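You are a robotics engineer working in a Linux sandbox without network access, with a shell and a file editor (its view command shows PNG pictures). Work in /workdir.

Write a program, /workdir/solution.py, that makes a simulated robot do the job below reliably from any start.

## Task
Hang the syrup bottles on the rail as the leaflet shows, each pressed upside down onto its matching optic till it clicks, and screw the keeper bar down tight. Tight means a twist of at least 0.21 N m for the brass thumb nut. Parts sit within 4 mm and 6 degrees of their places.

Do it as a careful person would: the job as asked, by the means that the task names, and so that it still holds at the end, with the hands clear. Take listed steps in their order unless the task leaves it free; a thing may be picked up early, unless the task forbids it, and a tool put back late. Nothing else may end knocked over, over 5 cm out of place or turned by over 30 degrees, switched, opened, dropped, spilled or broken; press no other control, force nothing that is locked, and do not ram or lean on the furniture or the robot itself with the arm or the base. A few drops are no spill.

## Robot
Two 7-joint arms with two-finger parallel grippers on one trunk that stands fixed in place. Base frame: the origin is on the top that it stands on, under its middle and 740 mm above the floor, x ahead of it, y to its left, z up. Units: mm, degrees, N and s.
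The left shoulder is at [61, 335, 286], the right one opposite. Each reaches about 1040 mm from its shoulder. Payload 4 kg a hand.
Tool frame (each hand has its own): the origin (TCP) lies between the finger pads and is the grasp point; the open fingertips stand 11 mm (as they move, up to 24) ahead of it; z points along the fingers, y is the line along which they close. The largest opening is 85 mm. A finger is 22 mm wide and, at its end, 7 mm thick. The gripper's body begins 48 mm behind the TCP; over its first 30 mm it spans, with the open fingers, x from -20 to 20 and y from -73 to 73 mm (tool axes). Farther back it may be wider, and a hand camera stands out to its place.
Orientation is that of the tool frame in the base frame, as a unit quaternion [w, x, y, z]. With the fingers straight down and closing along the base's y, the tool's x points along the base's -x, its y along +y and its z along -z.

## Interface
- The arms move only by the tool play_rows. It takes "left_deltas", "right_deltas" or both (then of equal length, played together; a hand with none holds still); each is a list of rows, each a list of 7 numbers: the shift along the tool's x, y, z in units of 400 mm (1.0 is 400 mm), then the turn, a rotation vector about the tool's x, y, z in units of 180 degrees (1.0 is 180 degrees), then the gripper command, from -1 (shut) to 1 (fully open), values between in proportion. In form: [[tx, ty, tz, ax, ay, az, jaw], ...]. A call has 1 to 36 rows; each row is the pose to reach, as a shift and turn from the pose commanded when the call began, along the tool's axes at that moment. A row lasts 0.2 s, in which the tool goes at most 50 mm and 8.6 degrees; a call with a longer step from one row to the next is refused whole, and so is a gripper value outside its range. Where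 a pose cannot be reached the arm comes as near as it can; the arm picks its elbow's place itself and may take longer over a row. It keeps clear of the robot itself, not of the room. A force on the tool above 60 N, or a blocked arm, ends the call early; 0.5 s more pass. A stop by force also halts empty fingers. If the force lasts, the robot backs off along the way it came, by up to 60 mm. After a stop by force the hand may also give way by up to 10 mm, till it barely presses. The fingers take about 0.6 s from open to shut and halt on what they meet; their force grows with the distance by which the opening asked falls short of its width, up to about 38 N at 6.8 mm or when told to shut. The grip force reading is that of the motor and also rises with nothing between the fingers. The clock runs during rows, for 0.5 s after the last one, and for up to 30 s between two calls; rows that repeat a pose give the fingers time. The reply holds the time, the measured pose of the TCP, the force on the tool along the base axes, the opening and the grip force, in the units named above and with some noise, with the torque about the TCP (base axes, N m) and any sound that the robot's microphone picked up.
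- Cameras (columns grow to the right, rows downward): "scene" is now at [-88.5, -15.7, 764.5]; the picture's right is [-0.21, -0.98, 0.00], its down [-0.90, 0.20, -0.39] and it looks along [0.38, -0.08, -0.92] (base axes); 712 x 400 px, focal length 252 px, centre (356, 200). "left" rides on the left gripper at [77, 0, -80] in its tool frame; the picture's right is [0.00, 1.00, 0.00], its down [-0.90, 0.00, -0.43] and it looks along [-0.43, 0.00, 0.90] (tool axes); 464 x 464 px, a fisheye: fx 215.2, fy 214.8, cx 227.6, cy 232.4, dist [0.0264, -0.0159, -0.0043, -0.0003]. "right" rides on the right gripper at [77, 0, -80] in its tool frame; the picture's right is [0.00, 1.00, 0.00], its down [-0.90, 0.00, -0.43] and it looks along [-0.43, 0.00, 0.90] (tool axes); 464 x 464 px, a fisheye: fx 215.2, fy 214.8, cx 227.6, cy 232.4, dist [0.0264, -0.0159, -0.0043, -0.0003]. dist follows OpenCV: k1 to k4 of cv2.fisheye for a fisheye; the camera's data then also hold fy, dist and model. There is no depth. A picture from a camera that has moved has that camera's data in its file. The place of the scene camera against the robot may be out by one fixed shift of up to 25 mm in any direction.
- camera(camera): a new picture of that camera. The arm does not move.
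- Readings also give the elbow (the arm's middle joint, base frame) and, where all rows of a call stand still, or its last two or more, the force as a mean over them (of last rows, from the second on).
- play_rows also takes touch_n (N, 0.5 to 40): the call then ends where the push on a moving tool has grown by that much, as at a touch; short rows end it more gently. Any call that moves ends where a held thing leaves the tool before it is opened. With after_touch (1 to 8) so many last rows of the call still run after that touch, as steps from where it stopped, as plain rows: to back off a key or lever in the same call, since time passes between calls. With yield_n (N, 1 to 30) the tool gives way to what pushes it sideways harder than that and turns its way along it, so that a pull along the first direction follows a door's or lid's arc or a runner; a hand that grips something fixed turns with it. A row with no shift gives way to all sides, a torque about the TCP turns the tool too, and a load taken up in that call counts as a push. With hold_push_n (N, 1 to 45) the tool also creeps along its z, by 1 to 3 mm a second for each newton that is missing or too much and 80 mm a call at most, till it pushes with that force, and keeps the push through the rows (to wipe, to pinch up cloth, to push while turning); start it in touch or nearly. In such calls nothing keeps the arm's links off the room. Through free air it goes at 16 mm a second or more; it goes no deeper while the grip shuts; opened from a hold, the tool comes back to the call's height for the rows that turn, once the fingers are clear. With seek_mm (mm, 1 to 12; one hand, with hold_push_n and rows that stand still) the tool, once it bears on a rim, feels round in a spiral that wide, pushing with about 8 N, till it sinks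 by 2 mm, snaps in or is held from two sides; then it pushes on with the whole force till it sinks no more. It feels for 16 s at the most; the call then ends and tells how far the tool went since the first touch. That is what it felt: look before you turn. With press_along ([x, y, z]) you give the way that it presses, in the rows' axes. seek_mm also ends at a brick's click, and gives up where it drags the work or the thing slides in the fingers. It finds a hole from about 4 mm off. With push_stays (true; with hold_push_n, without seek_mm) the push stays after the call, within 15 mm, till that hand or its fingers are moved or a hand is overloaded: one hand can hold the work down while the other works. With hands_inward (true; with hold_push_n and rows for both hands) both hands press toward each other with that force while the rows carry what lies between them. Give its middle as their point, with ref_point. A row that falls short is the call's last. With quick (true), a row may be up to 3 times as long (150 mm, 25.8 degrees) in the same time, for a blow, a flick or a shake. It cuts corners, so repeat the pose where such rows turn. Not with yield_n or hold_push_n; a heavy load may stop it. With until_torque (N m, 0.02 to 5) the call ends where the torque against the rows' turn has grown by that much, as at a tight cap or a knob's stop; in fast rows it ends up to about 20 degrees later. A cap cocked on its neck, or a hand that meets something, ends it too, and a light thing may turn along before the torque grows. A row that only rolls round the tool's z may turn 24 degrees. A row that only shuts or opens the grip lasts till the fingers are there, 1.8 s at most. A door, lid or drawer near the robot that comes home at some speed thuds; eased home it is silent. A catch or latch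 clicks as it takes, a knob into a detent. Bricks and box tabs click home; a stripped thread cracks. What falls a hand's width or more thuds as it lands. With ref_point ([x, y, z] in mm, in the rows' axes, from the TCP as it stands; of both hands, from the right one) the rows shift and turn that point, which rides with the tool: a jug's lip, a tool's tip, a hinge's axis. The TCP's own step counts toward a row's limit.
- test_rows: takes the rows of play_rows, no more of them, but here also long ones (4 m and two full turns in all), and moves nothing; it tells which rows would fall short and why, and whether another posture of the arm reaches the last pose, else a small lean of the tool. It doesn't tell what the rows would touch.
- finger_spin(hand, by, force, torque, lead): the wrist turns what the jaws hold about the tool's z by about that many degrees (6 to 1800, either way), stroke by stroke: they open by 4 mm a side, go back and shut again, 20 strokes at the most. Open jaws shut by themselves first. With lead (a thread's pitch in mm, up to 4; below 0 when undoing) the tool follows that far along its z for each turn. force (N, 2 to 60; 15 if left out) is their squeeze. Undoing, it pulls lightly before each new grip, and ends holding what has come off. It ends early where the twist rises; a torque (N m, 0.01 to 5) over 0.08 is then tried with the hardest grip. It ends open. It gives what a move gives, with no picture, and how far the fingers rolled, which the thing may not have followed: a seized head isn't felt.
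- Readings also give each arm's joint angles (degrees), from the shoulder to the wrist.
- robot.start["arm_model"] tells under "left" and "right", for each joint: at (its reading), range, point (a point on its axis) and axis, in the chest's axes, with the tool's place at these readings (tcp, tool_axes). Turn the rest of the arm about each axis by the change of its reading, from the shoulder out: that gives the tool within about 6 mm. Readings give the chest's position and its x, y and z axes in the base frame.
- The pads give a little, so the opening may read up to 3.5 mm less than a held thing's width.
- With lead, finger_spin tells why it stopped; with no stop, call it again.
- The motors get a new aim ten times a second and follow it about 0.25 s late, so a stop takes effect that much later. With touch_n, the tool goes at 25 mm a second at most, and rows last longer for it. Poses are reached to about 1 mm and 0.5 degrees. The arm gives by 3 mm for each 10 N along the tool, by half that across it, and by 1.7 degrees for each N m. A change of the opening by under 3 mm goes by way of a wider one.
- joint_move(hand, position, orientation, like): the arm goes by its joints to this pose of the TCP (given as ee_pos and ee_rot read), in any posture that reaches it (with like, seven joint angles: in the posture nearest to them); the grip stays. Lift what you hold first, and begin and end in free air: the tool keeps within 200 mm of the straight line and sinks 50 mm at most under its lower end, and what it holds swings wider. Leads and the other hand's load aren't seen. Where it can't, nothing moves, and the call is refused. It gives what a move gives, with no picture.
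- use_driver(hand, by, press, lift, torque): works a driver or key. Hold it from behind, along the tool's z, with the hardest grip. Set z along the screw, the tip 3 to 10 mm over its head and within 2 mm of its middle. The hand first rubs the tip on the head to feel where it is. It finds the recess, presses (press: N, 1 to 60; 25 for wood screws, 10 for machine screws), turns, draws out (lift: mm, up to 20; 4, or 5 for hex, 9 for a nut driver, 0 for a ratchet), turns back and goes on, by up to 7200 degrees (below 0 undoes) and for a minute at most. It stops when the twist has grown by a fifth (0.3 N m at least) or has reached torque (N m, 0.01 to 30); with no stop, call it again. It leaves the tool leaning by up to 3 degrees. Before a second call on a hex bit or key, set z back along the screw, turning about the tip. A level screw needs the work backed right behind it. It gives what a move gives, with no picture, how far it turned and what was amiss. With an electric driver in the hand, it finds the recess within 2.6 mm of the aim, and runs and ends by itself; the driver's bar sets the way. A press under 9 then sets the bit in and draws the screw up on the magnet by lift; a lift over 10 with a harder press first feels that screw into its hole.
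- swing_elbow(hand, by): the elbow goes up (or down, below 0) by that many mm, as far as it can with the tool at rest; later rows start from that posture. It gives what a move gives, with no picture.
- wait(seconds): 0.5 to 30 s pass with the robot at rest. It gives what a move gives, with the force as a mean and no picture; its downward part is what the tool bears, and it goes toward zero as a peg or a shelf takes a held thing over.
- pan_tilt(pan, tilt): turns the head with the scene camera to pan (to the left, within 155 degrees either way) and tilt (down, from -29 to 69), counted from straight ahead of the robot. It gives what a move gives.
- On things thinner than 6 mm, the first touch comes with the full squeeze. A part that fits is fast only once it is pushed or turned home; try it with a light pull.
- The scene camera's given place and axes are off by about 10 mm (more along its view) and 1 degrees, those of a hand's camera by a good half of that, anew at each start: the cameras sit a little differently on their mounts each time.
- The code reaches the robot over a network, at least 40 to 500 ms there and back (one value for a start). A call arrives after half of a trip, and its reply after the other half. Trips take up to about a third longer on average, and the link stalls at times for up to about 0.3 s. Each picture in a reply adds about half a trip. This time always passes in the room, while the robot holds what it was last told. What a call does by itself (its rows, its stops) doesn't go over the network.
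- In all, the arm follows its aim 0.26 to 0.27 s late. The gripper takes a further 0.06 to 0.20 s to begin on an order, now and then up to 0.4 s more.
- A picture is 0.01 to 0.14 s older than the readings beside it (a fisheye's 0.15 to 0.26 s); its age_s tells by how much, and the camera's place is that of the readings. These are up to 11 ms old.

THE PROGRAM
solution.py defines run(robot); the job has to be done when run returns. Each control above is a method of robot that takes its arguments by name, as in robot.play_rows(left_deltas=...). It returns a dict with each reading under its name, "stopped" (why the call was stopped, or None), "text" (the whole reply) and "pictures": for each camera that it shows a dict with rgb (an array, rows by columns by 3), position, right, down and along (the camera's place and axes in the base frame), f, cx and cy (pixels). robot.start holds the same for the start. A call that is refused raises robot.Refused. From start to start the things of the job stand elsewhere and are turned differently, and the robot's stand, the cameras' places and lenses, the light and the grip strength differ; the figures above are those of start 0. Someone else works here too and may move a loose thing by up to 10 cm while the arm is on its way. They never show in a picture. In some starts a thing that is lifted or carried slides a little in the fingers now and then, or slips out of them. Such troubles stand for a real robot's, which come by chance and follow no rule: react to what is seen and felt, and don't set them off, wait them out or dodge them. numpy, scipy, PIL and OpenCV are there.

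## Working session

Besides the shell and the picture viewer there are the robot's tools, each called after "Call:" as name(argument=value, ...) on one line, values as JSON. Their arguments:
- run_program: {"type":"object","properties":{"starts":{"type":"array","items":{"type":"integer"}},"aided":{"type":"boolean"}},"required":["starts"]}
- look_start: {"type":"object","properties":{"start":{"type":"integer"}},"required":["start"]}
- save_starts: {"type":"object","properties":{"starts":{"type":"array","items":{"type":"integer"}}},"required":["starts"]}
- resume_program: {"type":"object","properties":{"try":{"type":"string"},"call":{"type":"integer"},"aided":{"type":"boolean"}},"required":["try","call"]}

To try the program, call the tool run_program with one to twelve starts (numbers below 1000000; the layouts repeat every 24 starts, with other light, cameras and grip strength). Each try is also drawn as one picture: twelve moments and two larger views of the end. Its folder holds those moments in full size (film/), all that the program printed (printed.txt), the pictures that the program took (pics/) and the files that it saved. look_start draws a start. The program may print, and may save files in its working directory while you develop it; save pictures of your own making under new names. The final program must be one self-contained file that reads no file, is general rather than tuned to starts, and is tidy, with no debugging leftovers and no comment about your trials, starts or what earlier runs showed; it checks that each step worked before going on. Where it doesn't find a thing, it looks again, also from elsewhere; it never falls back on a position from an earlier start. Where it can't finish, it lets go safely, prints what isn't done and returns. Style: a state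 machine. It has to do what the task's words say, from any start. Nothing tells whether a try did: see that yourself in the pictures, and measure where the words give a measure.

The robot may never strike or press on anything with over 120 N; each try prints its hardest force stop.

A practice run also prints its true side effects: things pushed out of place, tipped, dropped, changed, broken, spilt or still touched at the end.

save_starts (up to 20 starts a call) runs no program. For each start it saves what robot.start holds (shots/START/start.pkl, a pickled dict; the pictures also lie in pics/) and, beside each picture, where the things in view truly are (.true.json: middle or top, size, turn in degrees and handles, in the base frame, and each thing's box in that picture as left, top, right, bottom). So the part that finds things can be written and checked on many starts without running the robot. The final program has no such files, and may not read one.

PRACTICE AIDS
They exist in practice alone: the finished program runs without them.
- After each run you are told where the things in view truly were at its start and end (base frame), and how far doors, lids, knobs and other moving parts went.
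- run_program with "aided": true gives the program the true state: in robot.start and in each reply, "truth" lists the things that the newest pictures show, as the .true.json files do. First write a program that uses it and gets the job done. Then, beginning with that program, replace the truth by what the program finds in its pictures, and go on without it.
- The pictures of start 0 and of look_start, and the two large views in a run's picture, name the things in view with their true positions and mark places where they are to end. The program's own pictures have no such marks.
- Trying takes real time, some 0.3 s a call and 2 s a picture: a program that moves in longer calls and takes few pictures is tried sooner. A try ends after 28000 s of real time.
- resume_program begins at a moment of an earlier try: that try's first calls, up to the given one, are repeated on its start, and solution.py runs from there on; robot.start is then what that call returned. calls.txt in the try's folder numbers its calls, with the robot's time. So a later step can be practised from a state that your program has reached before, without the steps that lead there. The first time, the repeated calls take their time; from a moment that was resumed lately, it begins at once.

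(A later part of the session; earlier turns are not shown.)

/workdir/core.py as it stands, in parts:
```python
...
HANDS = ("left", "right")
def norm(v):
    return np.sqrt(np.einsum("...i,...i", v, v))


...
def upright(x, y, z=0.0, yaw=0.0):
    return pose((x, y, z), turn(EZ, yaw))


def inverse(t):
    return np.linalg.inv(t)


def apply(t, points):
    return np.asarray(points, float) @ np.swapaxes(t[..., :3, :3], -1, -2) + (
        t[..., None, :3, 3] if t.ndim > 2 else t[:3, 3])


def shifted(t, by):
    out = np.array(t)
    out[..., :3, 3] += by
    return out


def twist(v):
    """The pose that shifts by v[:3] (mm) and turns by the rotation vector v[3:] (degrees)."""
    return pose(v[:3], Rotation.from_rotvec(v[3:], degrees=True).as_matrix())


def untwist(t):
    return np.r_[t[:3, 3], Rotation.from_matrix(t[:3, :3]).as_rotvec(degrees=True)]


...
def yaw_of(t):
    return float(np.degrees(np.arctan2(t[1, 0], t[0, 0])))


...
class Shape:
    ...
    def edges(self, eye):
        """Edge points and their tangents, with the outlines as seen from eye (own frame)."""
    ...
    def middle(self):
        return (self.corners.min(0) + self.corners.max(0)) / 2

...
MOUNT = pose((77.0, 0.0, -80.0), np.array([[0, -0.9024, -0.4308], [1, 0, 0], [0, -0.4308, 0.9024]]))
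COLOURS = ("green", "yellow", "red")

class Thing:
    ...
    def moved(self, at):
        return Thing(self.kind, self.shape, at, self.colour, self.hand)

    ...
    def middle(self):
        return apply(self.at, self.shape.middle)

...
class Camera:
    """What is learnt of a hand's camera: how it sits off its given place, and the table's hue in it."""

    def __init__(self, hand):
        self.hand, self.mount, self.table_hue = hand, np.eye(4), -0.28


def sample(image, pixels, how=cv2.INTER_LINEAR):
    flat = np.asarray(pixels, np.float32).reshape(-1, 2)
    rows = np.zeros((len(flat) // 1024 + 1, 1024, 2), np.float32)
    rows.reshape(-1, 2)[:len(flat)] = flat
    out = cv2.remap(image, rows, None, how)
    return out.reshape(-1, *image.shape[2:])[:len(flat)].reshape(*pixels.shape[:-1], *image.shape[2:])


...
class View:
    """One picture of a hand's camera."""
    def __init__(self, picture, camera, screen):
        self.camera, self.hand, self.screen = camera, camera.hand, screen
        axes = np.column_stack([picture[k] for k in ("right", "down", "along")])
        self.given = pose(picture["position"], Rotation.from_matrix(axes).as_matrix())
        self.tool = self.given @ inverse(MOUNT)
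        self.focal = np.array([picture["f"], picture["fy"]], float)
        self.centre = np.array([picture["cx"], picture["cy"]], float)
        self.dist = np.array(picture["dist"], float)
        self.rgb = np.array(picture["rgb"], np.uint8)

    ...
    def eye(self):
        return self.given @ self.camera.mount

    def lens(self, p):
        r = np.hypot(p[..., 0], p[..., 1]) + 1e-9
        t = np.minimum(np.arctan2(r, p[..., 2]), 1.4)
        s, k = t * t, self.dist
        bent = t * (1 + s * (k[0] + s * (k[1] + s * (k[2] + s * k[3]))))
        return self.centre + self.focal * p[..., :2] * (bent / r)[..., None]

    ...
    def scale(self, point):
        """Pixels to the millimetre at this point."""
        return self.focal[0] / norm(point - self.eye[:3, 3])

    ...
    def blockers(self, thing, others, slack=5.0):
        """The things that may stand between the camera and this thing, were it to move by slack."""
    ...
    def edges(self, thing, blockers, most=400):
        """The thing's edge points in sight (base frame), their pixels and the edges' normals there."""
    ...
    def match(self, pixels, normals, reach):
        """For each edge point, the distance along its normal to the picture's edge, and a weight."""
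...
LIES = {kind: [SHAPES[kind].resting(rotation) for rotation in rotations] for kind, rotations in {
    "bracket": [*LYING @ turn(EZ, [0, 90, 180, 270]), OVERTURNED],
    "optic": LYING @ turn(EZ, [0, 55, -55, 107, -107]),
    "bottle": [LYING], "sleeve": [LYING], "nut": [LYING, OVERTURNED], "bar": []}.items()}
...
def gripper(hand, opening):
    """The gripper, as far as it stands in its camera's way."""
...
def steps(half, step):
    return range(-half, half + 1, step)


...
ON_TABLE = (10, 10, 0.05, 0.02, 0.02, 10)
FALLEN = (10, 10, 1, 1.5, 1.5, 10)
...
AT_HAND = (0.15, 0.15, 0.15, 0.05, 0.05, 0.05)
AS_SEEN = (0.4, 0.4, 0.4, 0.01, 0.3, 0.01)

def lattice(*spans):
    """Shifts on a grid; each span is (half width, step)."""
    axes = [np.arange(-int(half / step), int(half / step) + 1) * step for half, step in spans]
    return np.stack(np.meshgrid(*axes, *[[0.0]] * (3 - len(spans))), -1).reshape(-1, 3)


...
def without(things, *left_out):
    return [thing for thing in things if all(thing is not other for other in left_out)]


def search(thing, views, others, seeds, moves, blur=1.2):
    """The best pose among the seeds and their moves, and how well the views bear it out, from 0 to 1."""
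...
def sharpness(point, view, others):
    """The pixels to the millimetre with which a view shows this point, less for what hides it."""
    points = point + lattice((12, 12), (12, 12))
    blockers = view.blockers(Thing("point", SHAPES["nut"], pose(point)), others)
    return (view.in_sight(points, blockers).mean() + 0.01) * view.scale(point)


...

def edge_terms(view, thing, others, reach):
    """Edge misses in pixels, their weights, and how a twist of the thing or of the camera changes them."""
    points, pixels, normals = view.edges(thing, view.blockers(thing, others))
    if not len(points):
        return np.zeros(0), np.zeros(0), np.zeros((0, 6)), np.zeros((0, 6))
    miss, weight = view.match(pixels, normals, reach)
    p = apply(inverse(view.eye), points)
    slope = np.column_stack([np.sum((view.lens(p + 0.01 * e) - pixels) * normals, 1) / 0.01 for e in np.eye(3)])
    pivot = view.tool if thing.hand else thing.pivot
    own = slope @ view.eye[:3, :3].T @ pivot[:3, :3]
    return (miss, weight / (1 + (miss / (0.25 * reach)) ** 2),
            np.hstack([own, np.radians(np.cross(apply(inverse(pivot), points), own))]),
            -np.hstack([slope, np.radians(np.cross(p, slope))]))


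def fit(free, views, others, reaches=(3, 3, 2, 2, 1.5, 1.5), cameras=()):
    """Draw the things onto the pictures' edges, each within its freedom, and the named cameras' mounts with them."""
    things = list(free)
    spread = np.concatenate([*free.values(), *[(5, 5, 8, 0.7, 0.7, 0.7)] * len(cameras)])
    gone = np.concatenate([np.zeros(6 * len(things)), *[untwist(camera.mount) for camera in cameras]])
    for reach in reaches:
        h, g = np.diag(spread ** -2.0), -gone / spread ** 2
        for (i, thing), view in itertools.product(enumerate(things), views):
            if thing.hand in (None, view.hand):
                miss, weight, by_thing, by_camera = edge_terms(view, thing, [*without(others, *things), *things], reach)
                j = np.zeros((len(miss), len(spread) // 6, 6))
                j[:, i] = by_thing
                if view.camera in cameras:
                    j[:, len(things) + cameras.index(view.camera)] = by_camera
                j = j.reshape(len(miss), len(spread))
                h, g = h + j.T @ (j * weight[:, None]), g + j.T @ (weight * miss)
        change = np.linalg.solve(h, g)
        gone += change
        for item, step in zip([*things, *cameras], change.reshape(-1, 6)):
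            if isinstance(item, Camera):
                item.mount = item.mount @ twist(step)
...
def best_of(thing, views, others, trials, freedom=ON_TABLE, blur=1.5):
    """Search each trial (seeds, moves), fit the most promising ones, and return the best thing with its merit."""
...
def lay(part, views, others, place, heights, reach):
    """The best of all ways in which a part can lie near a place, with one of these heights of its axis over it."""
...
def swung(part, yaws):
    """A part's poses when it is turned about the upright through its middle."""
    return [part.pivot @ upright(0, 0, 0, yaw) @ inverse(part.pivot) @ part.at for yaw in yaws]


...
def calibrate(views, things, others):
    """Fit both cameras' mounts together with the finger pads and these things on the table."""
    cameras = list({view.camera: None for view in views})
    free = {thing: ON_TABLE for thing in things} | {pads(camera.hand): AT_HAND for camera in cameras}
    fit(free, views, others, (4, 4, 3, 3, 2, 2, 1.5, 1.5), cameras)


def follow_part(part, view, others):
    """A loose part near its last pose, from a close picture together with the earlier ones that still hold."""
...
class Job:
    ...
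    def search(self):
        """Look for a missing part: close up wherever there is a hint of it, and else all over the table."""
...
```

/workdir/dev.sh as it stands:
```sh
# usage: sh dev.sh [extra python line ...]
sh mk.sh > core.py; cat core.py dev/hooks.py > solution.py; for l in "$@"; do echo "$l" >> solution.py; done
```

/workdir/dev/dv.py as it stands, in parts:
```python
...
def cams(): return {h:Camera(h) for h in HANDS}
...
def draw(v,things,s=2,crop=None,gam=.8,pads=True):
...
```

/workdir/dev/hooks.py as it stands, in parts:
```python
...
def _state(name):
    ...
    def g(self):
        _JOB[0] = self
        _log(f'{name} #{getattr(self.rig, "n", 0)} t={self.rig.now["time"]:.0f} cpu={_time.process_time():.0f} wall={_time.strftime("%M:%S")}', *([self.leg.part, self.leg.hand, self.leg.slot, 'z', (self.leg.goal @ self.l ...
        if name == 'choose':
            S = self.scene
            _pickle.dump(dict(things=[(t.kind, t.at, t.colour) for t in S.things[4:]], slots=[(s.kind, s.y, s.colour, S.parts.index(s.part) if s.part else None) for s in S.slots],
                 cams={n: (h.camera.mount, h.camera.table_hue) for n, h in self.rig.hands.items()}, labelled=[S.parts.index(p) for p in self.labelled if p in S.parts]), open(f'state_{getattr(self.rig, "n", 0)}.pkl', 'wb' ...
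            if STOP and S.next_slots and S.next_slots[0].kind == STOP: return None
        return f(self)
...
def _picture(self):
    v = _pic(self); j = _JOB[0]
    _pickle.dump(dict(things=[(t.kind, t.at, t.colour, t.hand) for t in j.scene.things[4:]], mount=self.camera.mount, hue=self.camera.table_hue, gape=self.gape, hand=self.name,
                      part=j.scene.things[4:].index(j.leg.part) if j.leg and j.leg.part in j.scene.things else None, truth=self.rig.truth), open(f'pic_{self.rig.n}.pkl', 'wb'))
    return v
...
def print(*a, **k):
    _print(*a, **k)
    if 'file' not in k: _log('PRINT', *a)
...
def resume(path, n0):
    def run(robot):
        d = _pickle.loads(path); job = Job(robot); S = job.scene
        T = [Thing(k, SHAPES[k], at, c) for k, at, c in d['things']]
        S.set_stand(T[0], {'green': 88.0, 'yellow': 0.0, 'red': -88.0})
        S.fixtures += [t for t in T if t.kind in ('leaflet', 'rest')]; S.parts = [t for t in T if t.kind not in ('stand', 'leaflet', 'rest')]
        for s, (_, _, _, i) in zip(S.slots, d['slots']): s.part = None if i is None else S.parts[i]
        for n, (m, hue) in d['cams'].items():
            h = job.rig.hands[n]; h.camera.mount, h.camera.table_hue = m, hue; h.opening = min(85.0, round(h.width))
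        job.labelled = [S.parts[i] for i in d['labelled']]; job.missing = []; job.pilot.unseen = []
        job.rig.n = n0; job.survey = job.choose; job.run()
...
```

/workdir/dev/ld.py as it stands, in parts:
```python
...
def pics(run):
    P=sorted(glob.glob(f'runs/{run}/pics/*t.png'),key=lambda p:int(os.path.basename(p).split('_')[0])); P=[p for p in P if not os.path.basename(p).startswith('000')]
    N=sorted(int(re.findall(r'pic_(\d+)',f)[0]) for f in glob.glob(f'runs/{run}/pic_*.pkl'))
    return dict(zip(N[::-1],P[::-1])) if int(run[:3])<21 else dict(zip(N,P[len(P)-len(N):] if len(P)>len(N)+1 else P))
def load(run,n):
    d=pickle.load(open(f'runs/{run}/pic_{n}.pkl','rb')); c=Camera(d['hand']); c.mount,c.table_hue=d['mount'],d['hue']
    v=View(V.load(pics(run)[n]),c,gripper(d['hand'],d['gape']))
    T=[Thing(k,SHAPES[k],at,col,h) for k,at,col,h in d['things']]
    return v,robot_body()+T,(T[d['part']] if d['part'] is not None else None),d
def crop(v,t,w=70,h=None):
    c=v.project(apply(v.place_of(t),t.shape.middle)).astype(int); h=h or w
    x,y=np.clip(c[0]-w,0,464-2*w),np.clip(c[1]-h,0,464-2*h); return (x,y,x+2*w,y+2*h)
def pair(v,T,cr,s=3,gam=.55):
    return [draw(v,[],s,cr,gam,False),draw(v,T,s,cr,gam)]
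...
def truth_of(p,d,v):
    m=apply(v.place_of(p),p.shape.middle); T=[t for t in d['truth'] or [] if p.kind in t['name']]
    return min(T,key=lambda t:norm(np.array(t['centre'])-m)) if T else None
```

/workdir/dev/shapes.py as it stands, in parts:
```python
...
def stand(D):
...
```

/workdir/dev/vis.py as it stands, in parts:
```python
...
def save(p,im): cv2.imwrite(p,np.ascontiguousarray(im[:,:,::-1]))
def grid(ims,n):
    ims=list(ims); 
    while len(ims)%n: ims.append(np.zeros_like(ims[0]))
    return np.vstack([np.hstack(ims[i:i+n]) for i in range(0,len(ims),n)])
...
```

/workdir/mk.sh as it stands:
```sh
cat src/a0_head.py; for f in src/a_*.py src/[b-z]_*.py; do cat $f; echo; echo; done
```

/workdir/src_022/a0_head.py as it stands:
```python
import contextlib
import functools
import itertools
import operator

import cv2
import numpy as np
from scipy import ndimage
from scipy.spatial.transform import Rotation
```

```bash
cd /workdir; cat > dev/c9.py <<'P'
from dev.ld import *
from multiprocessing import Pool
def one(run):
    E={h:[] for h in HANDS}; ST={h:[] for h in HANDS}
    for n in list(pics(run))[6:46]:
        v,T,p,d=load(run,n)
        for t in T[4:]:
            if t.kind=='stand' and sharpness(t.middle,v,[])>.6:
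                f=t.moved(t.at); fit({f:ON_TABLE},[v],without(T,t)); ST[v.hand].append((f.middle-t.middle)[:2])
            if t.hand or t.kind not in('nut','bracket','sleeve','optic') or t.middle[2]>60 or sharpness(t.middle,v,without(T,t))<.7: continue
            t.views=[]; f,m=follow_part(t,v,without(T,t)); tr=truth_of(t,d,v)
            if tr and m>.6 and norm(tr['centre']-f.middle)<(6 if t.kind!='optic' else 0): E[v.hand].append((f.middle-tr['centre'])[:2])
    return run+''.join(f' | {h} n={len(E[h])} {np.mean(E[h],0).round(1)} sd {np.std(E[h],0).round(1)} stand n={len(ST[h])} {np.mean(ST[h],0).round(1) if ST[h] else ""}' for h in HANDS if E[h])
if __name__=='__main__':
    with Pool(2) as p:
        for l in p.imap(one,['021_start62','021_start70','021_start71','022_start0','022_start12','022_start13','022_start15','022_start16','022_start22','022_start4']): print(l,flush=True)
P
export OMP_NUM_THREADS=1 OPENBLAS_NUM_THREADS=1; time python -m dev.c9
```

```text
021_start62 | left n=6 [1.2 0.5] sd [0.4 0.8] stand n=6 [ 0.5 -0.4] | right n=14 [-0.4 -0.7] sd [1.2 1. ] stand n=13 [-0.6 -0.5]
021_start70 | left n=6 [-0.7 -1.3] sd [0.2 0.6] stand n=8 [ 0.1 -0.2] | right n=11 [0.3 0.9] sd [0.6 0.8] stand n=11 [0.5 1. ]
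021_start71 | left n=13 [1.2 0.2] sd [0.6 0.6] stand n=6 [ 0.7 -0.2] | right n=17 [-1.9 -0.5] sd [1.6 1.4] stand n=19 [-0.4 -0.7]
022_start0 | left n=11 [ 0.2 -0.5] sd [0.5 0.2] stand n=7 [ 0.4 -0.6] | right n=9 [0.7 0.8] sd [0.6 0.3] stand n=7 [0.2 0.7]
022_start12 | left n=17 [-0.3 -0.9] sd [0.5 0.5] stand n=7 [-0.1 -0.2] | right n=11 [0.5 0.5] sd [0.7 0.7] stand n=5 [0.6 0.9]
022_start13 | left n=18 [ 0.5 -0.8] sd [0.4 0.3] stand n=3 [ 0.8 -0.1] | right n=18 [-0.   0.2] sd [0.7 0.6] stand n=12 [-0.2  0.6]
022_start15 | left n=8 [-0.8 -0.4] sd [0.5 0.2] stand n=4 [-0.1 -0.5] | right n=9 [0.3 0.7] sd [0.5 0.4] stand n=10 [0.7 0.3]
022_start16 | left n=5 [0.7 0.6] sd [0.2 0.5] stand n=0  | right n=23 [ 0.1 -0.6] sd [0.5 0.8] stand n=14 [ 0.3 -0.3]
022_start22 | left n=3 [ 0.  -0.8] sd [0.2 0.2] stand n=5 [0.4 0.2] | right n=9 [0.4 0.6] sd [0.5 0.2] stand n=1 [0.4 1.2]
022_start4 | left n=6 [0.7 0. ] sd [0.2 0.4] stand n=1 [0.7 0.4] | right n=7 [-0.7 -0.7] sd [0.3 0.7] stand n=7 [-0.7  0.1]
real	0m53.903s
user	1m24.364s
sys	0m7.880s
```

```bash
cd /workdir; cat > /tmp/e5.py <<'P'
from dev.ed import *
cut('c_view','    """What is learnt of a hand','def sample','''    """What is learnt of a hand's camera: how it sits off its mount, how its arm's readings are off, the table's hue."""

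    def __init__(self, hand):
        self.hand, self.mount, self.offset, self.table_hue = hand, np.eye(4), np.zeros(3), -0.28


''')
sub('c_view','''        self.tool = self.given @ inverse(MOUNT)
''','')
sub('c_view','''        return self.given @ self.camera.mount
''','''        return shifted(self.given @ self.camera.mount, self.camera.offset)

    @property
    def tool(self):
        return shifted(self.given @ UNMOUNT, self.camera.offset)
''')
sub('c_view','COLOURS = ','UNMOUNT = inverse(MOUNT)\nCOLOURS = ')
cut('h_fit','def edge_terms(',None,'''def edge_terms(view, thing, others, reach):
    """Edge misses in pixels, their weights, and how a twist of the thing or a change of the camera changes them."""
    points, pixels, normals = view.edges(thing, view.blockers(thing, others))
    if not len(points):
        return np.zeros(0), np.zeros(0), np.zeros((0, 6)), np.zeros((0, 9))
    miss, weight = view.match(pixels, normals, reach)
    p = apply(inverse(view.eye), points)
    slope = np.column_stack([np.sum((view.lens(p + 0.01 * e) - pixels) * normals, 1) / 0.01 for e in np.eye(3)])
    pivot, in_base = view.tool if thing.hand else thing.pivot, slope @ view.eye[:3, :3].T
    own = in_base @ pivot[:3, :3]
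    return (miss, weight / (1 + (miss / (0.25 * reach)) ** 2),
            np.hstack([own, np.radians(np.cross(apply(inverse(pivot), points), own))]),
            -np.hstack([slope, np.radians(np.cross(p, slope)), in_base * (not thing.hand)]))


def fit(free, views, others, reaches=(3, 3, 2, 2, 1.5, 1.5), cameras=()):
    """Draw the things onto the pictures' edges, each within its freedom, and correct the named cameras with them."""
    things, split = list(free), 6 * len(free)
    spread = np.concatenate([*free.values(), *[CAMERA_FREEDOM] * len(cameras)])
    gone = np.concatenate([np.zeros(split), *[np.r_[untwist(camera.mount), camera.offset] for camera in cameras]])
    for reach in reaches:
        h, g = np.diag(spread ** -2.0), -gone / spread ** 2
        for (i, thing), view in itertools.product(enumerate(things), views):
            if thing.hand in (None, view.hand):
                miss, weight, by_thing, by_camera = edge_terms(view, thing, [*without(others, *things), *things], reach)
                j = np.hstack([np.kron(np.arange(len(things)) == i, by_thing),
                               *[by_camera * (camera is view.camera) for camera in cameras]])
                h, g = h + j.T @ (j * weight[:, None]), g + j.T @ (weight * miss)
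        change = np.linalg.solve(h, g)
        gone += change
        for thing, step in zip(things, change[:split].reshape(-1, 6)):
            thing.at = thing.pivot @ twist(step) @ inverse(thing.pivot) @ thing.at
        for camera, step in zip(cameras, change[split:].reshape(-1, 9)):
            camera.mount, camera.offset = camera.mount @ twist(step[:6]), camera.offset + step[6:]
''')
sub('h_fit','AS_SEEN = ','CAMERA_FREEDOM = (5, 5, 8, 0.7, 0.7, 0.7, 0.5, 0.5, 0.5)\nAS_SEEN = ')
sub('dev/hooks.py','mount=self.camera.mount,','mount=self.camera.mount, offset=self.camera.offset,')
sub('dev/hooks.py','cams={n: (h.camera.mount, h.camera.table_hue)','cams={n: (h.camera.mount, h.camera.table_hue, h.camera.offset)')
sub('dev/hooks.py','for n, (m, hue) in d','for n, (m, hue, *off) in d')
sub('dev/hooks.py',"h.camera.mount, h.camera.table_hue = m, hue;","h.camera.mount, h.camera.table_hue = m, hue; h.camera.offset = off[0] if off else np.zeros(3);")
sub('dev/ld.py',"c.mount,c.table_hue=d['mount'],d['hue']","c.mount,c.table_hue=d['mount'],d['hue']; c.offset=d.get('offset',np.zeros(3))")
P
PYTHONPATH=. python /tmp/e5.py; sh mk.sh > core.py; grep -n "^def pads" -A22 core.py | head -40; cat > dev/c8.py <<'P'
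# recalibrate from the survey with the logged parts; per-hand offsets of the stand and of parts against the survey
from dev.ld import *
import core,sys
from multiprocessing import Pool
def one(run):
  out=[]
  for sig in (0.001,0.3,0.7):
    core.CAMERA_FREEDOM=(5,5,8,.7,.7,.7,sig,sig,sig)
    P=pics(run); N=list(P); C=cams(); VS=[lv(f'runs/{run}/pics/000_{h}.png',C) for h in HANDS]
    for n in N[:6]:
        d=pickle.load(open(f'runs/{run}/pic_{n}.pkl','rb')); VS.append(View(V.load(P[n]),C[d['hand']],gripper(d['hand'],d['gape'])))
    for n in N[6:][::-1]:
        d=pickle.load(open(f'runs/{run}/pic_{n}.pkl','rb')); C[d['hand']].mount,C[d['hand']].table_hue=d['mount'],d['hue']
    _,T,_,_=load(run,N[6]); stand=T[4]
    calibrate(VS,[stand]+[t for t in T[5:] if t.kind not in('bar','rest','leaflet')],T)
    ST={h:[] for h in HANDS}
    for n in N[6:70]:
        v,T2,p,d=load(run,n); v.camera=C[v.hand]
        if sharpness(stand.middle,v,[])>.6:
            f=stand.moved(stand.at); fit({f:(3,3,.01,.01,.01,.01)},[v],without(T2,T2[4])); ST[v.hand].append((f.middle-stand.middle)[:2])
    out.append(f'{run} {sig} off {C["left"].offset.round(1)} {C["right"].offset.round(1)}'+''.join(f' | {h[0]} n={len(ST[h])} {np.mean(ST[h],0).round(1)}' for h in HANDS if ST[h])+' rms %.2f'%np.sqrt(np.mean(norm(np.array(ST['left']+ST['right']))**2)))
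  return '\n'.join(out)
if __name__=='__main__':
    with Pool(2) as p:
        for l in p.imap(one,['021_start62','021_start70','021_start71','022_start0','022_start12','022_start13','022_start15','022_start4']): print(l,flush=True)
P
export OMP_NUM_THREADS=1 OPENBLAS_NUM_THREADS=1; time python -m dev.c8
```

```text
649:def pads(hand):
650-    """The edges of the open finger pads that the hand's camera sees."""
651-    s, tip, root = Shape(1.5), 7.5, -26.9
652-    for inner, rubber, outer in np.outer((1, -1), (42.9, 44.4, 49.5)):
653-        for x, y in ((-11, inner), (11, rubber), (11, outer)):
654-            s.line((x, y, tip - 4), (x, y, root + 4))
655-        for z in (tip, root):
656-            s.line((11, rubber, z), (11, outer, z))
657-        s.line((-8, inner, root + 0.2), (8, inner, root))
658-    s.corners = s.points
659-    return Thing("pads", s, np.eye(4), hand=hand)
660-
661-
662-def tool_balls(opening):
663-    """Balls (x, y, z, radius) that hold the hand, with a margin that grows away from the fingertips."""
664-    h, t = opening / 2, fingertip(opening)
665-    finger = [(x, h + 3.5, t - 4.5, 5) for x in (-7, 0, 7)]
666-    finger += [(x, h + 7.5, t - z, 9.5) for x in (-3.5, 3.5) for z in (16, 31)]
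667-    finger += [(x, h + 15, t - 53, 16) for x in (-4, 4)]
668-    finger += [(0, h / 2 + 41, -60, 19), (0, 60, -82, 18), (0, 46, -102, 20), (0, h / 2 + 9, -62, 20)]
669-    body = [(0, 0, -98, 42), (0, 0, -130, 45), (0, 0, -165, 50), (0, 0, -205, 50), (0, 0, -250, 50),
670-            (78, 0, -90, 21), (87, 0, -112, 22), (52, 0, -112, 17), (-40, 0, -92, 27), (-40, 0, -122, 27),
671-            (52, 22, -180, 34), (52, -22, -180, 34)]
021_start62 0.001 off [-0. -0.  0.] [0. 0. 0.] | l n=13 [ 1.1 -0.1] | r n=13 [-0.9 -0.4] rms 1.15
021_start62 0.3 off [-0.3 -0.1  0.4] [0.3 0.1 0.7] | l n=13 [ 0.8 -0.1] | r n=13 [-1.  -0.2] rms 1.01
021_start62 0.7 off [-0.3 -0.   0.6] [0.3 0.  1.2] | l n=13 [ 0.6 -0.1] | r n=13 [-1.1 -0.2] rms 1.03
021_start70 0.001 off [ 0.  0. -0.] [-0. -0. -0.] | l n=15 [ 0.1 -0.6] | r n=12 [0.4 1. ] rms 0.97
021_start70 0.3 off [-0.1  0.7  0.1] [ 0.1 -0.7 -0.6] | l n=15 [0.1 0.1] | r n=12 [0.5 0.3] rms 0.60
021_start70 0.7 off [-0.1  0.9  0.2] [ 0.1 -0.9 -0.8] | l n=15 [0.1 0.2] | r n=12 [0.5 0.2] rms 0.63
021_start71 0.001 off [-0. -0.  0.] [ 0.  0. -0.] | l n=13 [ 1. -0.] | r n=19 [-0.9 -0.6] rms 1.36
021_start71 0.3 off [-0.8 -0.1  0.3] [ 0.8  0.1 -0.6] | l n=13 [ 0.5 -0. ] | r n=19 [ 0.  -0.4] rms 0.57
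021_start71 0.7 off [-0.9 -0.1  0.5] [ 1.   0.1 -0.9] | l n=13 [ 0.3 -0. ] | r n=19 [ 0.3 -0.4] rms 0.55
022_start0 0.001 off [0. 0. 0.] [-0. -0. -0.] | l n=7 [ 0.2 -0.8] | r n=7 [0.1 0.6] rms 0.96
022_start0 0.3 off [0.  0.5 0.1] [-0.  -0.5 -0.5] | l n=7 [ 0.3 -0.3] | r n=7 [-0.  0.] rms 0.65
022_start0 0.7 off [0.  0.6 0.2] [-0.  -0.6 -0.8] | l n=7 [ 0.3 -0.2] | r n=7 [-0. -0.] rms 0.67
022_start12 0.001 off [0. 0. 0.] [-0. -0. -0.] | l n=7 [-0.  -0.3] | r n=5 [0.6 0.9] rms 0.93
022_start12 0.3 off [0.4 0.6 0.5] [-0.4 -0.6 -0.4] | l n=7 [ 0.4 -0.2] | r n=5 [ 0.4 -0.1] rms 0.69
022_start12 0.7 off [0.5 0.7 0.9] [-0.5 -0.7 -0.5] | l n=7 [ 0.5 -0.2] | r n=5 [ 0.4 -0.3] rms 0.71
022_start13 0.001 off [-0.  0. -0.] [ 0. -0. -0.] | l n=13 [ 0.7 -0.3] | r n=12 [-0.1  0.5] rms 0.90
022_start13 0.3 off [-0.2  0.3  0. ] [ 0.2 -0.4 -0.3] | l n=13 [ 0.5 -0. ] | r n=12 [0.1 0.1] rms 0.62
022_start13 0.7 off [-0.2  0.4  0. ] [ 0.2 -0.4 -0.5] | l n=13 [0.4 0. ] | r n=12 [0.2 0. ] rms 0.60
022_start15 0.001 off [0. 0. 0.] [-0. -0. -0.] | l n=8 [-0.6 -0.4] | r n=11 [0.7 0.4] rms 1.18
022_start15 0.3 off [0.7 0.6 0.6] [-0.7 -0.6 -0.5] | l n=8 [ 0.1 -0.1] | r n=11 [ 0.4 -0.5] rms 0.98
022_start15 0.7 off [0.7 0.8 1.1] [-0.7 -0.8 -0.6] | l n=8 [0.3 0. ] | r n=11 [ 0.4 -0.6] rms 1.02
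022_start4 0.001 off [-0. -0.  0.] [ 0.  0. -0.] | l n=1 [0.7 0.4] | r n=7 [-0.8  0.1] rms 1.62
022_start4 0.3 off [-0.5 -0.1  0.1] [ 0.5  0.1 -0.5] | l n=1 [0.3 0.6] | r n=7 [-0.6  0.4] rms 1.05
022_start4 0.7 off [-0.6 -0.1  0.1] [ 0.7  0.1 -0.9] | l n=1 [0.2 0.7] | r n=7 [-0.5  0.4] rms 1.03
real	1m40.769s
user	3m8.231s
sys	0m2.884s
```

```bash
cd /workdir; sed -i 's/0.7, 0.7, 0.7, 0.5, 0.5, 0.5)/0.7, 0.7, 0.7, 0.5, 0.5, 0.3)/' src/h_fit.py; sh mk.sh > core.py; cat > dev/l1.py <<'P'
# on approach pictures: follow_part against each other lie
from dev.ld import *
import core
from multiprocessing import Pool
def one(run):
    out=[]
    for n in pics(run):
        d=pickle.load(open(f'runs/{run}/pic_{n}.pkl','rb'))
        if d['part'] is None: continue
        k,at,_,h=d['things'][d['part']]
        if h or k not in('nut','bracket','sleeve') or at[2,3]>45: continue
        v,T,p,d=load(run,n); O=without(T,p); tr=truth_of(p,d,v)
        if not tr or norm(tr['centre']-p.middle)>15 or v.scale(p.middle)<.9: continue
        f,m=follow_part(p,v,O); ms=[]
        for lie in [np.eye(4),*LIES[k]]:
            marked=shifted(lie,-apply(lie,p.shape.middle)*[1,1,0]); seeds=[upright(*p.middle[:2],0,y)@marked for y in range(0,360,15)]
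            at,_=search(p,[v],O,seeds,lattice((9,3),(9,3)),2.0)
            ms.append(best_of(p,[v],O,[(swung(p.moved(at),steps(8,4)),lattice((3,1.5),(3,1.5)))],FALLEN)[1])
        out.append(f'{run} {n} {k} tilt {tr["tilt"]} zz {p.at[2,2]:.1f} follow {m:.2f} lies {np.round(ms,2)}')
    return '\n'.join(out)
if __name__=='__main__':
    with Pool(2) as p:
        for l in p.imap(one,['021_start62','021_start70','021_start71','022_start12','022_start13','022_start15','022_start16','022_start4']): print(l,flush=True)
P
export OMP_NUM_THREADS=1 OPENBLAS_NUM_THREADS=1; time python -m dev.l1
```

```text
021_start62 37 bracket tilt 0 zz 1.0 follow 0.65 lies [0.69 0.7  0.55 0.62 0.49 0.71]
021_start62 81 bracket tilt 0 zz 1.0 follow 0.74 lies [0.74 0.49 0.5  0.53 0.44 0.47]
021_start62 115 bracket tilt 0 zz 1.0 follow 0.78 lies [0.78 0.59 0.65 0.67 0.41 0.65]
021_start62 130 bracket tilt 0 zz 1.0 follow 0.73 lies [0.74 0.59 0.59 0.59 0.51 0.57]
021_start62 140 bracket tilt 0 zz 1.0 follow 0.80 lies [0.8  0.53 0.48 0.52 0.63 0.42]
021_start62 492 sleeve tilt 0 zz 1.0 follow 0.67 lies [0.67 0.29]
021_start62 525 sleeve tilt 0 zz 1.0 follow 0.66 lies [0.68 0.26]
021_start62 584 nut tilt 0 zz 1.0 follow 0.78 lies [0.79 0.52 0.68]
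021_start62 618 nut tilt 0 zz 1.0 follow 0.74 lies [0.77 0.59 0.61]
021_start62 631 nut tilt 0 zz 1.0 follow 0.75 lies [0.79 0.59 0.66]
021_start62 634 nut tilt 0 zz 1.0 follow 0.77 lies [0.76 0.57 0.67]
021_start70 40 bracket tilt 0 zz 1.0 follow 0.73 lies [0.73 0.49 0.39 0.53 0.49 0.51]
021_start70 75 bracket tilt 0 zz 1.0 follow 0.75 lies [0.75 0.48 0.41 0.53 0.49 0.41]
021_start70 105 bracket tilt 0 zz 1.0 follow 0.79 lies [0.78 0.55 0.51 0.54 0.5  0.47]
021_start70 117 bracket tilt 0 zz 1.0 follow 0.73 lies [0.73 0.6  0.38 0.55 0.45 0.59]
021_start70 131 bracket tilt 0 zz 1.0 follow 0.86 lies [0.86 0.68 0.66 0.69 0.62 0.76]
021_start70 137 bracket tilt 0 zz 1.0 follow 0.73 lies [0.73 0.49 0.49 0.54 0.48 0.45]
021_start71 40 bracket tilt 0 zz 1.0 follow 0.74 lies [0.74 0.51 0.46 0.49 0.43 0.51]
021_start71 57 bracket tilt 0 zz 1.0 follow 0.74 lies [0.74 0.5  0.51 0.49 0.38 0.51]
021_start71 64 bracket tilt 0 zz 1.0 follow 0.66 lies [0.79 0.71 0.55 0.62 0.48 0.76]
021_start71 131 bracket tilt 0 zz 1.0 follow 0.76 lies [0.76 0.63 0.62 0.62 0.5  0.55]
021_start71 168 bracket tilt 0 zz 1.0 follow 0.78 lies [0.79 0.55 0.47 0.5  0.55 0.5 ]
021_start71 183 bracket tilt 0 zz 1.0 follow 0.82 lies [0.81 0.57 0.5  0.54 0.66 0.53]
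021_start71 190 bracket tilt 0 zz 1.0 follow 0.76 lies [0.76 0.49 0.47 0.52 0.52 0.49]
022_start12 48 bracket tilt 0 zz 1.0 follow 0.73 lies [0.73 0.53 0.51 0.5  0.52 0.52]
022_start12 63 bracket tilt 0 zz 1.0 follow 0.74 lies [0.74 0.47 0.48 0.37 0.45 0.57]
022_start12 68 bracket tilt 0 zz 1.0 follow 0.61 lies [0.59 0.5  0.34 0.38 0.34 0.6 ]
022_start12 88 bracket tilt 90 zz -0.0 follow 0.50 lies [0.51 0.59 0.4  0.57 0.34 0.46]
022_start12 109 bracket tilt 0 zz 0.0 follow 0.45 lies [0.77 0.64 0.59 0.64 0.66 0.66]
022_start12 119 bracket tilt 0 zz 1.0 follow 0.62 lies [0.65 0.56 0.4  0.45 0.37 0.61]
022_start12 153 bracket tilt 0 zz 1.0 follow 0.75 lies [0.75 0.49 0.51 0.54 0.46 0.5 ]
022_start12 182 bracket tilt 0 zz 1.0 follow 0.77 lies [0.76 0.5  0.41 0.51 0.55 0.38]
022_start13 41 bracket tilt 0 zz 1.0 follow 0.74 lies [0.75 0.57 0.48 0.49 0.48 0.53]
022_start13 55 bracket tilt 0 zz 1.0 follow 0.74 lies [0.74 0.56 0.45 0.5  0.56 0.51]
022_start13 61 bracket tilt 0 zz 1.0 follow 0.64 lies [0.64 0.52 0.35 0.33 0.35 0.62]
022_start13 96 bracket tilt 0 zz 1.0 follow 0.79 lies [0.79 0.56 0.64 0.56 0.52 0.52]
022_start13 127 bracket tilt 0 zz 1.0 follow 0.77 lies [0.78 0.64 0.5  0.6  0.38 0.63]
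022_start13 144 bracket tilt 0 zz 1.0 follow 0.80 lies [0.8  0.71 0.42 0.61 0.46 0.69]
022_start13 155 bracket tilt 0 zz 1.0 follow 0.73 lies [0.73 0.61 0.4  0.64 0.53 0.47]
022_start15 37 sleeve tilt 0 zz 1.0 follow 0.50 lies [0.51 0.18]
022_start15 155 sleeve tilt 90 zz 0.0 follow 0.62 lies [0.24 0.62]
022_start15 169 sleeve tilt 180 zz 1.0 follow 0.62 lies [0.62 0.28]
022_start15 177 sleeve tilt 0 zz 1.0 follow 0.70 lies [0.69 0.26]
022_start15 211 sleeve tilt 180 zz 1.0 follow 0.61 lies [0.61 0.22]
022_start15 273 nut tilt 0 zz 1.0 follow 0.80 lies [0.81 0.58 0.72]
022_start15 436 nut tilt 90 zz 0.0 follow 0.57 lies [0.49 0.79 0.49]
022_start15 450 nut tilt 90 zz 0.0 follow 0.55 lies [0.58 0.79 0.53]
022_start15 455 nut tilt 90 zz -0.0 follow 0.72 lies [0.55 0.71 0.53]
022_start16 36 bracket tilt 0 zz 1.0 follow 0.74 lies [0.74 0.51 0.54 0.55 0.37 0.54]
022_start16 54 bracket tilt 0 zz 1.0 follow 0.73 lies [0.73 0.43 0.53 0.55 0.32 0.53]
022_start16 67 bracket tilt 0 zz 1.0 follow 0.73 lies [0.73 0.45 0.52 0.46 0.48 0.51]
022_start16 73 bracket tilt 0 zz 1.0 follow 0.70 lies [0.69 0.66 0.45 0.62 0.54 0.69]
022_start16 103 bracket tilt 0 zz 1.0 follow 0.72 lies [0.72 0.59 0.54 0.6  0.51 0.51]
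022_start16 118 bracket tilt 0 zz 1.0 follow 0.72 lies [0.72 0.62 0.54 0.59 0.58 0.52]
022_start16 123 bracket tilt 0 zz 1.0 follow 0.79 lies [0.79 0.65 0.58 0.6  0.54 0.73]
022_start16 152 bracket tilt 0 zz 1.0 follow 0.82 lies [0.82 0.65 0.51 0.7  0.52 0.65]
022_start16 169 bracket tilt 0 zz 1.0 follow 0.80 lies [0.8  0.67 0.53 0.6  0.51 0.66]
022_start16 180 bracket tilt 0 zz 1.0 follow 0.76 lies [0.77 0.6  0.5  0.68 0.66 0.66]
022_start4 38 sleeve tilt 0 zz 1.0 follow 0.61 lies [0.61 0.25]
022_start4 75 sleeve tilt 0 zz 1.0 follow 0.64 lies [0.64 0.27]
022_start4 92 sleeve tilt 0 zz 1.0 follow 0.53 lies [0.54 0.24]
022_start4 96 sleeve tilt 0 zz 1.0 follow 0.70 lies [0.69 0.24]
real	0m30.240s
user	0m53.914s
sys	0m0.704s
```

```bash
cd /workdir; cat > dev/l2.py <<'P'
from dev.ld import *
import sys
ims=[]
for a in sys.argv[1:]:
    run,n=a.split(':'); v,T,p,d=load(run,int(n)); O=without(T,p); tr=truth_of(p,d,v)
    f,m=follow_part(p,v,O); g,m2=lay(p,[v],O,p.middle,(p.shape.middle[2],),9)
    print(a,'was',p.middle,yaw_of(p.at),'follow',m,f.middle,yaw_of(f.at),'lay',m2,g.middle,g.at[:3,2],yaw_of(g.at),'truth',tr['centre'],tr['yaw']-90,tr['tilt'])
    cr=crop(v,f,58); ims+=pair(v,[f],cr,4,.6)+[draw(v,[g],4,cr,.6)]
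V.save('v/a.png',V.grid(ims,3))
P
python -m dev.l2 021_start62:37 021_start71:64 022_start12:88; ./lg 021_start62 30 80 | head -30;  ./lg 021_start71 56 130 | head -50
```

```text
021_start62:37 was [ 381.24 -533.99   20.99] 49.477969406488505 follow 0.6512458574690807 [ 378.48 -537.17   21.  ] 49.1849820654561 lay 0.7114719364202033 [ 378.4  -534.66   21.5 ] [-0.02 -0.   -1.  ] -136.13350147484954 truth [382.0, -533.0, 21.0] 49.0 0
021_start71:64 was [ 381.04 -520.     21.01] 30.491694959506752 follow 0.6637452599100111 [ 377.2  -523.26   21.  ] 36.699747178954304 lay 0.8106497587981047 [ 377.42 -518.9    22.31] [-0.02 -0.   -1.  ] -154.5751862220213 truth [380.0, -519.0, 21.0] 30.0 0
022_start12:88 was [ 146.52 -715.57   18.32] 170.2044314043036 follow 0.49812055775066344 [ 146.58 -717.31   18.85] 135.286453129273 lay 0.5861405489793454 [ 142.15 -716.35   18.42] [-0.99 -0.14 -0.06] -2.520379454065965 truth [146.0, -716.0, 18.0] -171.0 90
 #37 pic right ([382.0, -533.0, 21.0], 139.0, 0, [0.0, 42.0])
 follow_part bracket 0.65 change [-2.7 -3.2 0. -0. 0. -0.2]
 #39 {touch_n: 5} pos [397.4 -516. 37.2] F [0.3 -1.3 -0.7] w 52.1 
carry #41 t=100
 #45 pic right ([159.0, -328.0, 123.0], 90.0, 0, [102.0, 144.0])
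 sight: move [3.2 0.7 -57.1] seat off [0. 0. -0.] in hand [-0.9 0. -0.3 -0. 0.2 0.] home [185.6 -327.6 82.6]
 #48 pic right ([162.0, -327.0, 110.0], 90.0, 0, [89.0, 131.0])
 sight: move [-0. -0.9 -43.5] seat off [0. 0. -0.] in hand [-1. 0. -0.5 -0. 0.2 0.] home [185.5 -328. 82.5]
 #53 {touch_n: 4} pos [185.2 -327.8 117.2] F [-0.4 0.3 0.6] w 34.1 | 2 : TOUCH |
 #54 {push: 15, seek_mm: 4} pos [195.8 -328. 116.2] F [0.1 2.6 8.4] w 34.1  went [10.3, 0.1, -0.7]
 #55 {touch_n: 25} pos [196.1 -328.5 136.4] F [0. -0.1 -0.6] w 34.1 
 proud 53.9 off [10.6 -0.5] tool [-34.6 0.5 -42.7]
PRINT Trouble: the bracket did not go home.
carry #55 t=139
 #58 pic right ([159.0, -328.0, 123.0], 90.0, 0, [102.0, 144.0])
 sight: move [2.3 0.4 -57.] seat off [0. 0. 0.] in hand [-0.8 0. -0.6 -0. 0.2 0.] home [185.4 -327.8 82.8]
 #61 pic right ([161.0, -328.0, 110.0], 90.0, 0, [89.0, 131.0])
 sight: move [0.5 -0.1 -44.1] seat off [0. 0. 0.] in hand [-0.8 0. -0.8 -0. 0.2 0.] home [185.2 -327.5 82.1]
 #68 {touch_n: 4} pos [184.9 -327.5 117.2] F [-0.1 -1.1 0.3] w 34.1 | 3 : TOUCH |
 #69 {push: 15, seek_mm: 4} pos [181.3 -328.8 82.3] F [-1.2 0.5 1.9] w 34.1 | 8 : SANK | went [-3.8, -1.2, -34.5]
 proud 0.2 off [-3.9 -1.3] tool [-2.6 1.3 2.9]
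 #73 pic right ([157.0, -329.0, 67.0], 90.0, 1, [46.0, 88.0])
 seated 0.57
approach #73 t=174 bracket left middle bracket [29.7 29.7] z [-0. -0. -10.]
 #57 pic right ([380.0, -519.0, 21.0], 120.0, 0, [0.0, 42.0])
 follow_part bracket 0.74 change [0.8 0.7 0. 0. 0. 0.5]
approach #57 t=147 bracket right right bracket [7.3 7.3] z [-7.7 0. -6.4]
 #64 pic right ([380.0, -519.0, 21.0], 120.0, 0, [0.0, 42.0])
 follow_part bracket 0.66 change [-3.8 -3.3 0. -0. -0. 6.2]
 #66 {touch_n: 5} pos [398.8 -507.4 36.8] F [-0.6 -0.9 0.4] w 51.5 
carry #68 t=174
 #73 pic right ([160.0, -327.0, 124.0], 88.0, 0, [103.0, 145.0])
 sight: move [1.9 0.2 -57.9] seat off [0. 0. 0.] in hand [-1. 0. 0.2 -0. -0.4 0.] home [184.3 -327.2 82.2]
 #76 pic right ([162.0, -328.0, 109.0], 89.0, 1, [88.0, 130.0])
 sight: move [-0.5 0.9 -43.4] seat off [0. 0. -0.] in hand [-1.1 0. -0.1 -0. -0.4 0.] home [184.2 -327.4 81.7]
 #84 {touch_n: 4} pos [186.2 -327.8 117.3] F [1.8 -2.5 1.7] w 34.6 | 2 : TOUCH |
 #85 {push: 15, seek_mm: 4} pos [184.5 -328. 101.8] F [-1. -0.5 1.2] w 33.8 | 8 : SANK | went [-1.3, -0.3, -15.7]
 #86 {touch_n: 25} pos [184.4 -328.5 138.5] F [-0.1 -0.6 -1.7] w 33.8 
 proud 56.8 off [0.2 -1.1] tool [-43.1 1.1 -37.]
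PRINT Trouble: the bracket did not go home.
carry #86 t=220
 #89 pic right ([160.0, -328.0, 123.0], 89.0, 1, [102.0, 145.0])
 sight: move [1.4 1. -57.3] seat off [0. 0. 0.] in hand [-0.9 0. 0. -0. -0.4 0.] home [184.1 -327. 82.2]
 #92 pic right ([162.0, -327.0, 110.0], 89.0, 1, [88.0, 131.0])
 sight: move [-0.2 -0.3 -44.4] seat off [0. 0. -0.] in hand [-1.1 0. -0. -0. -0.5 0.] home [184.6 -327.3 81.9]
 #100 {touch_n: 4} pos [185.8 -327.9 117.5] F [0.9 -4.1 0.8] w 33.8 | 3 : TOUCH |
 #101 {push: 15, seek_mm: 4} pos [180.2 -326.9 85.2] F [0.4 0.4 2.1] w 33.8 | 8 : SANK | went [-5.6, 0.4, -32.0]
 #102 {touch_n: 25} pos [179.2 -327.2 138.2] F [-0.1 -0.1 0.4] w 33.8 
 proud 56.3 off [-5.4 0.1] tool [-46.4 -0.1 -32.5]
PRINT Trouble: the bracket did not go home.
carry #102 t=255
 #105 pic right ([160.0, -327.0, 124.0], 89.0, 1, [102.0, 145.0])
 sight: move [1.2 0.2 -58.1] seat off [0. 0. 0.] in hand [-0.9 0. 0. -0. -0.4 0.] home [184.5 -327.1 82.]
 #108 pic right ([162.0, -328.0, 109.0], 88.0, 1, [88.0, 131.0])
 sight: move [-0.8 0.5 -44.2] seat off [0. 0. -0.] in hand [-1. 0. -0. -0. -0.5 0.] home [184.3 -327.3 81.7]
 #116 {touch_n: 4} pos [184. -327.6 117.5] F [-1.7 -1.8 0.4] w 33.8 | 2 : TOUCH |
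 #117 {push: 15, seek_mm: 4} pos [180.1 -328.4 83.7] F [-1.2 0.4 2.8] w 33.8 | 8 : SANK | went [-4.1, -1.2, -33.5]
 proud 2.0 off [-4.2 -1.1] tool [-4.3 1.1 1.9]
 #121 pic right ([157.0, -328.0, 67.0], 90.0, 1, [46.0, 88.0])
 seated 0.57
approach #121 t=290 bracket left middle bracket [23.6 29.7] z [-0. -1.7 -9.8]
```

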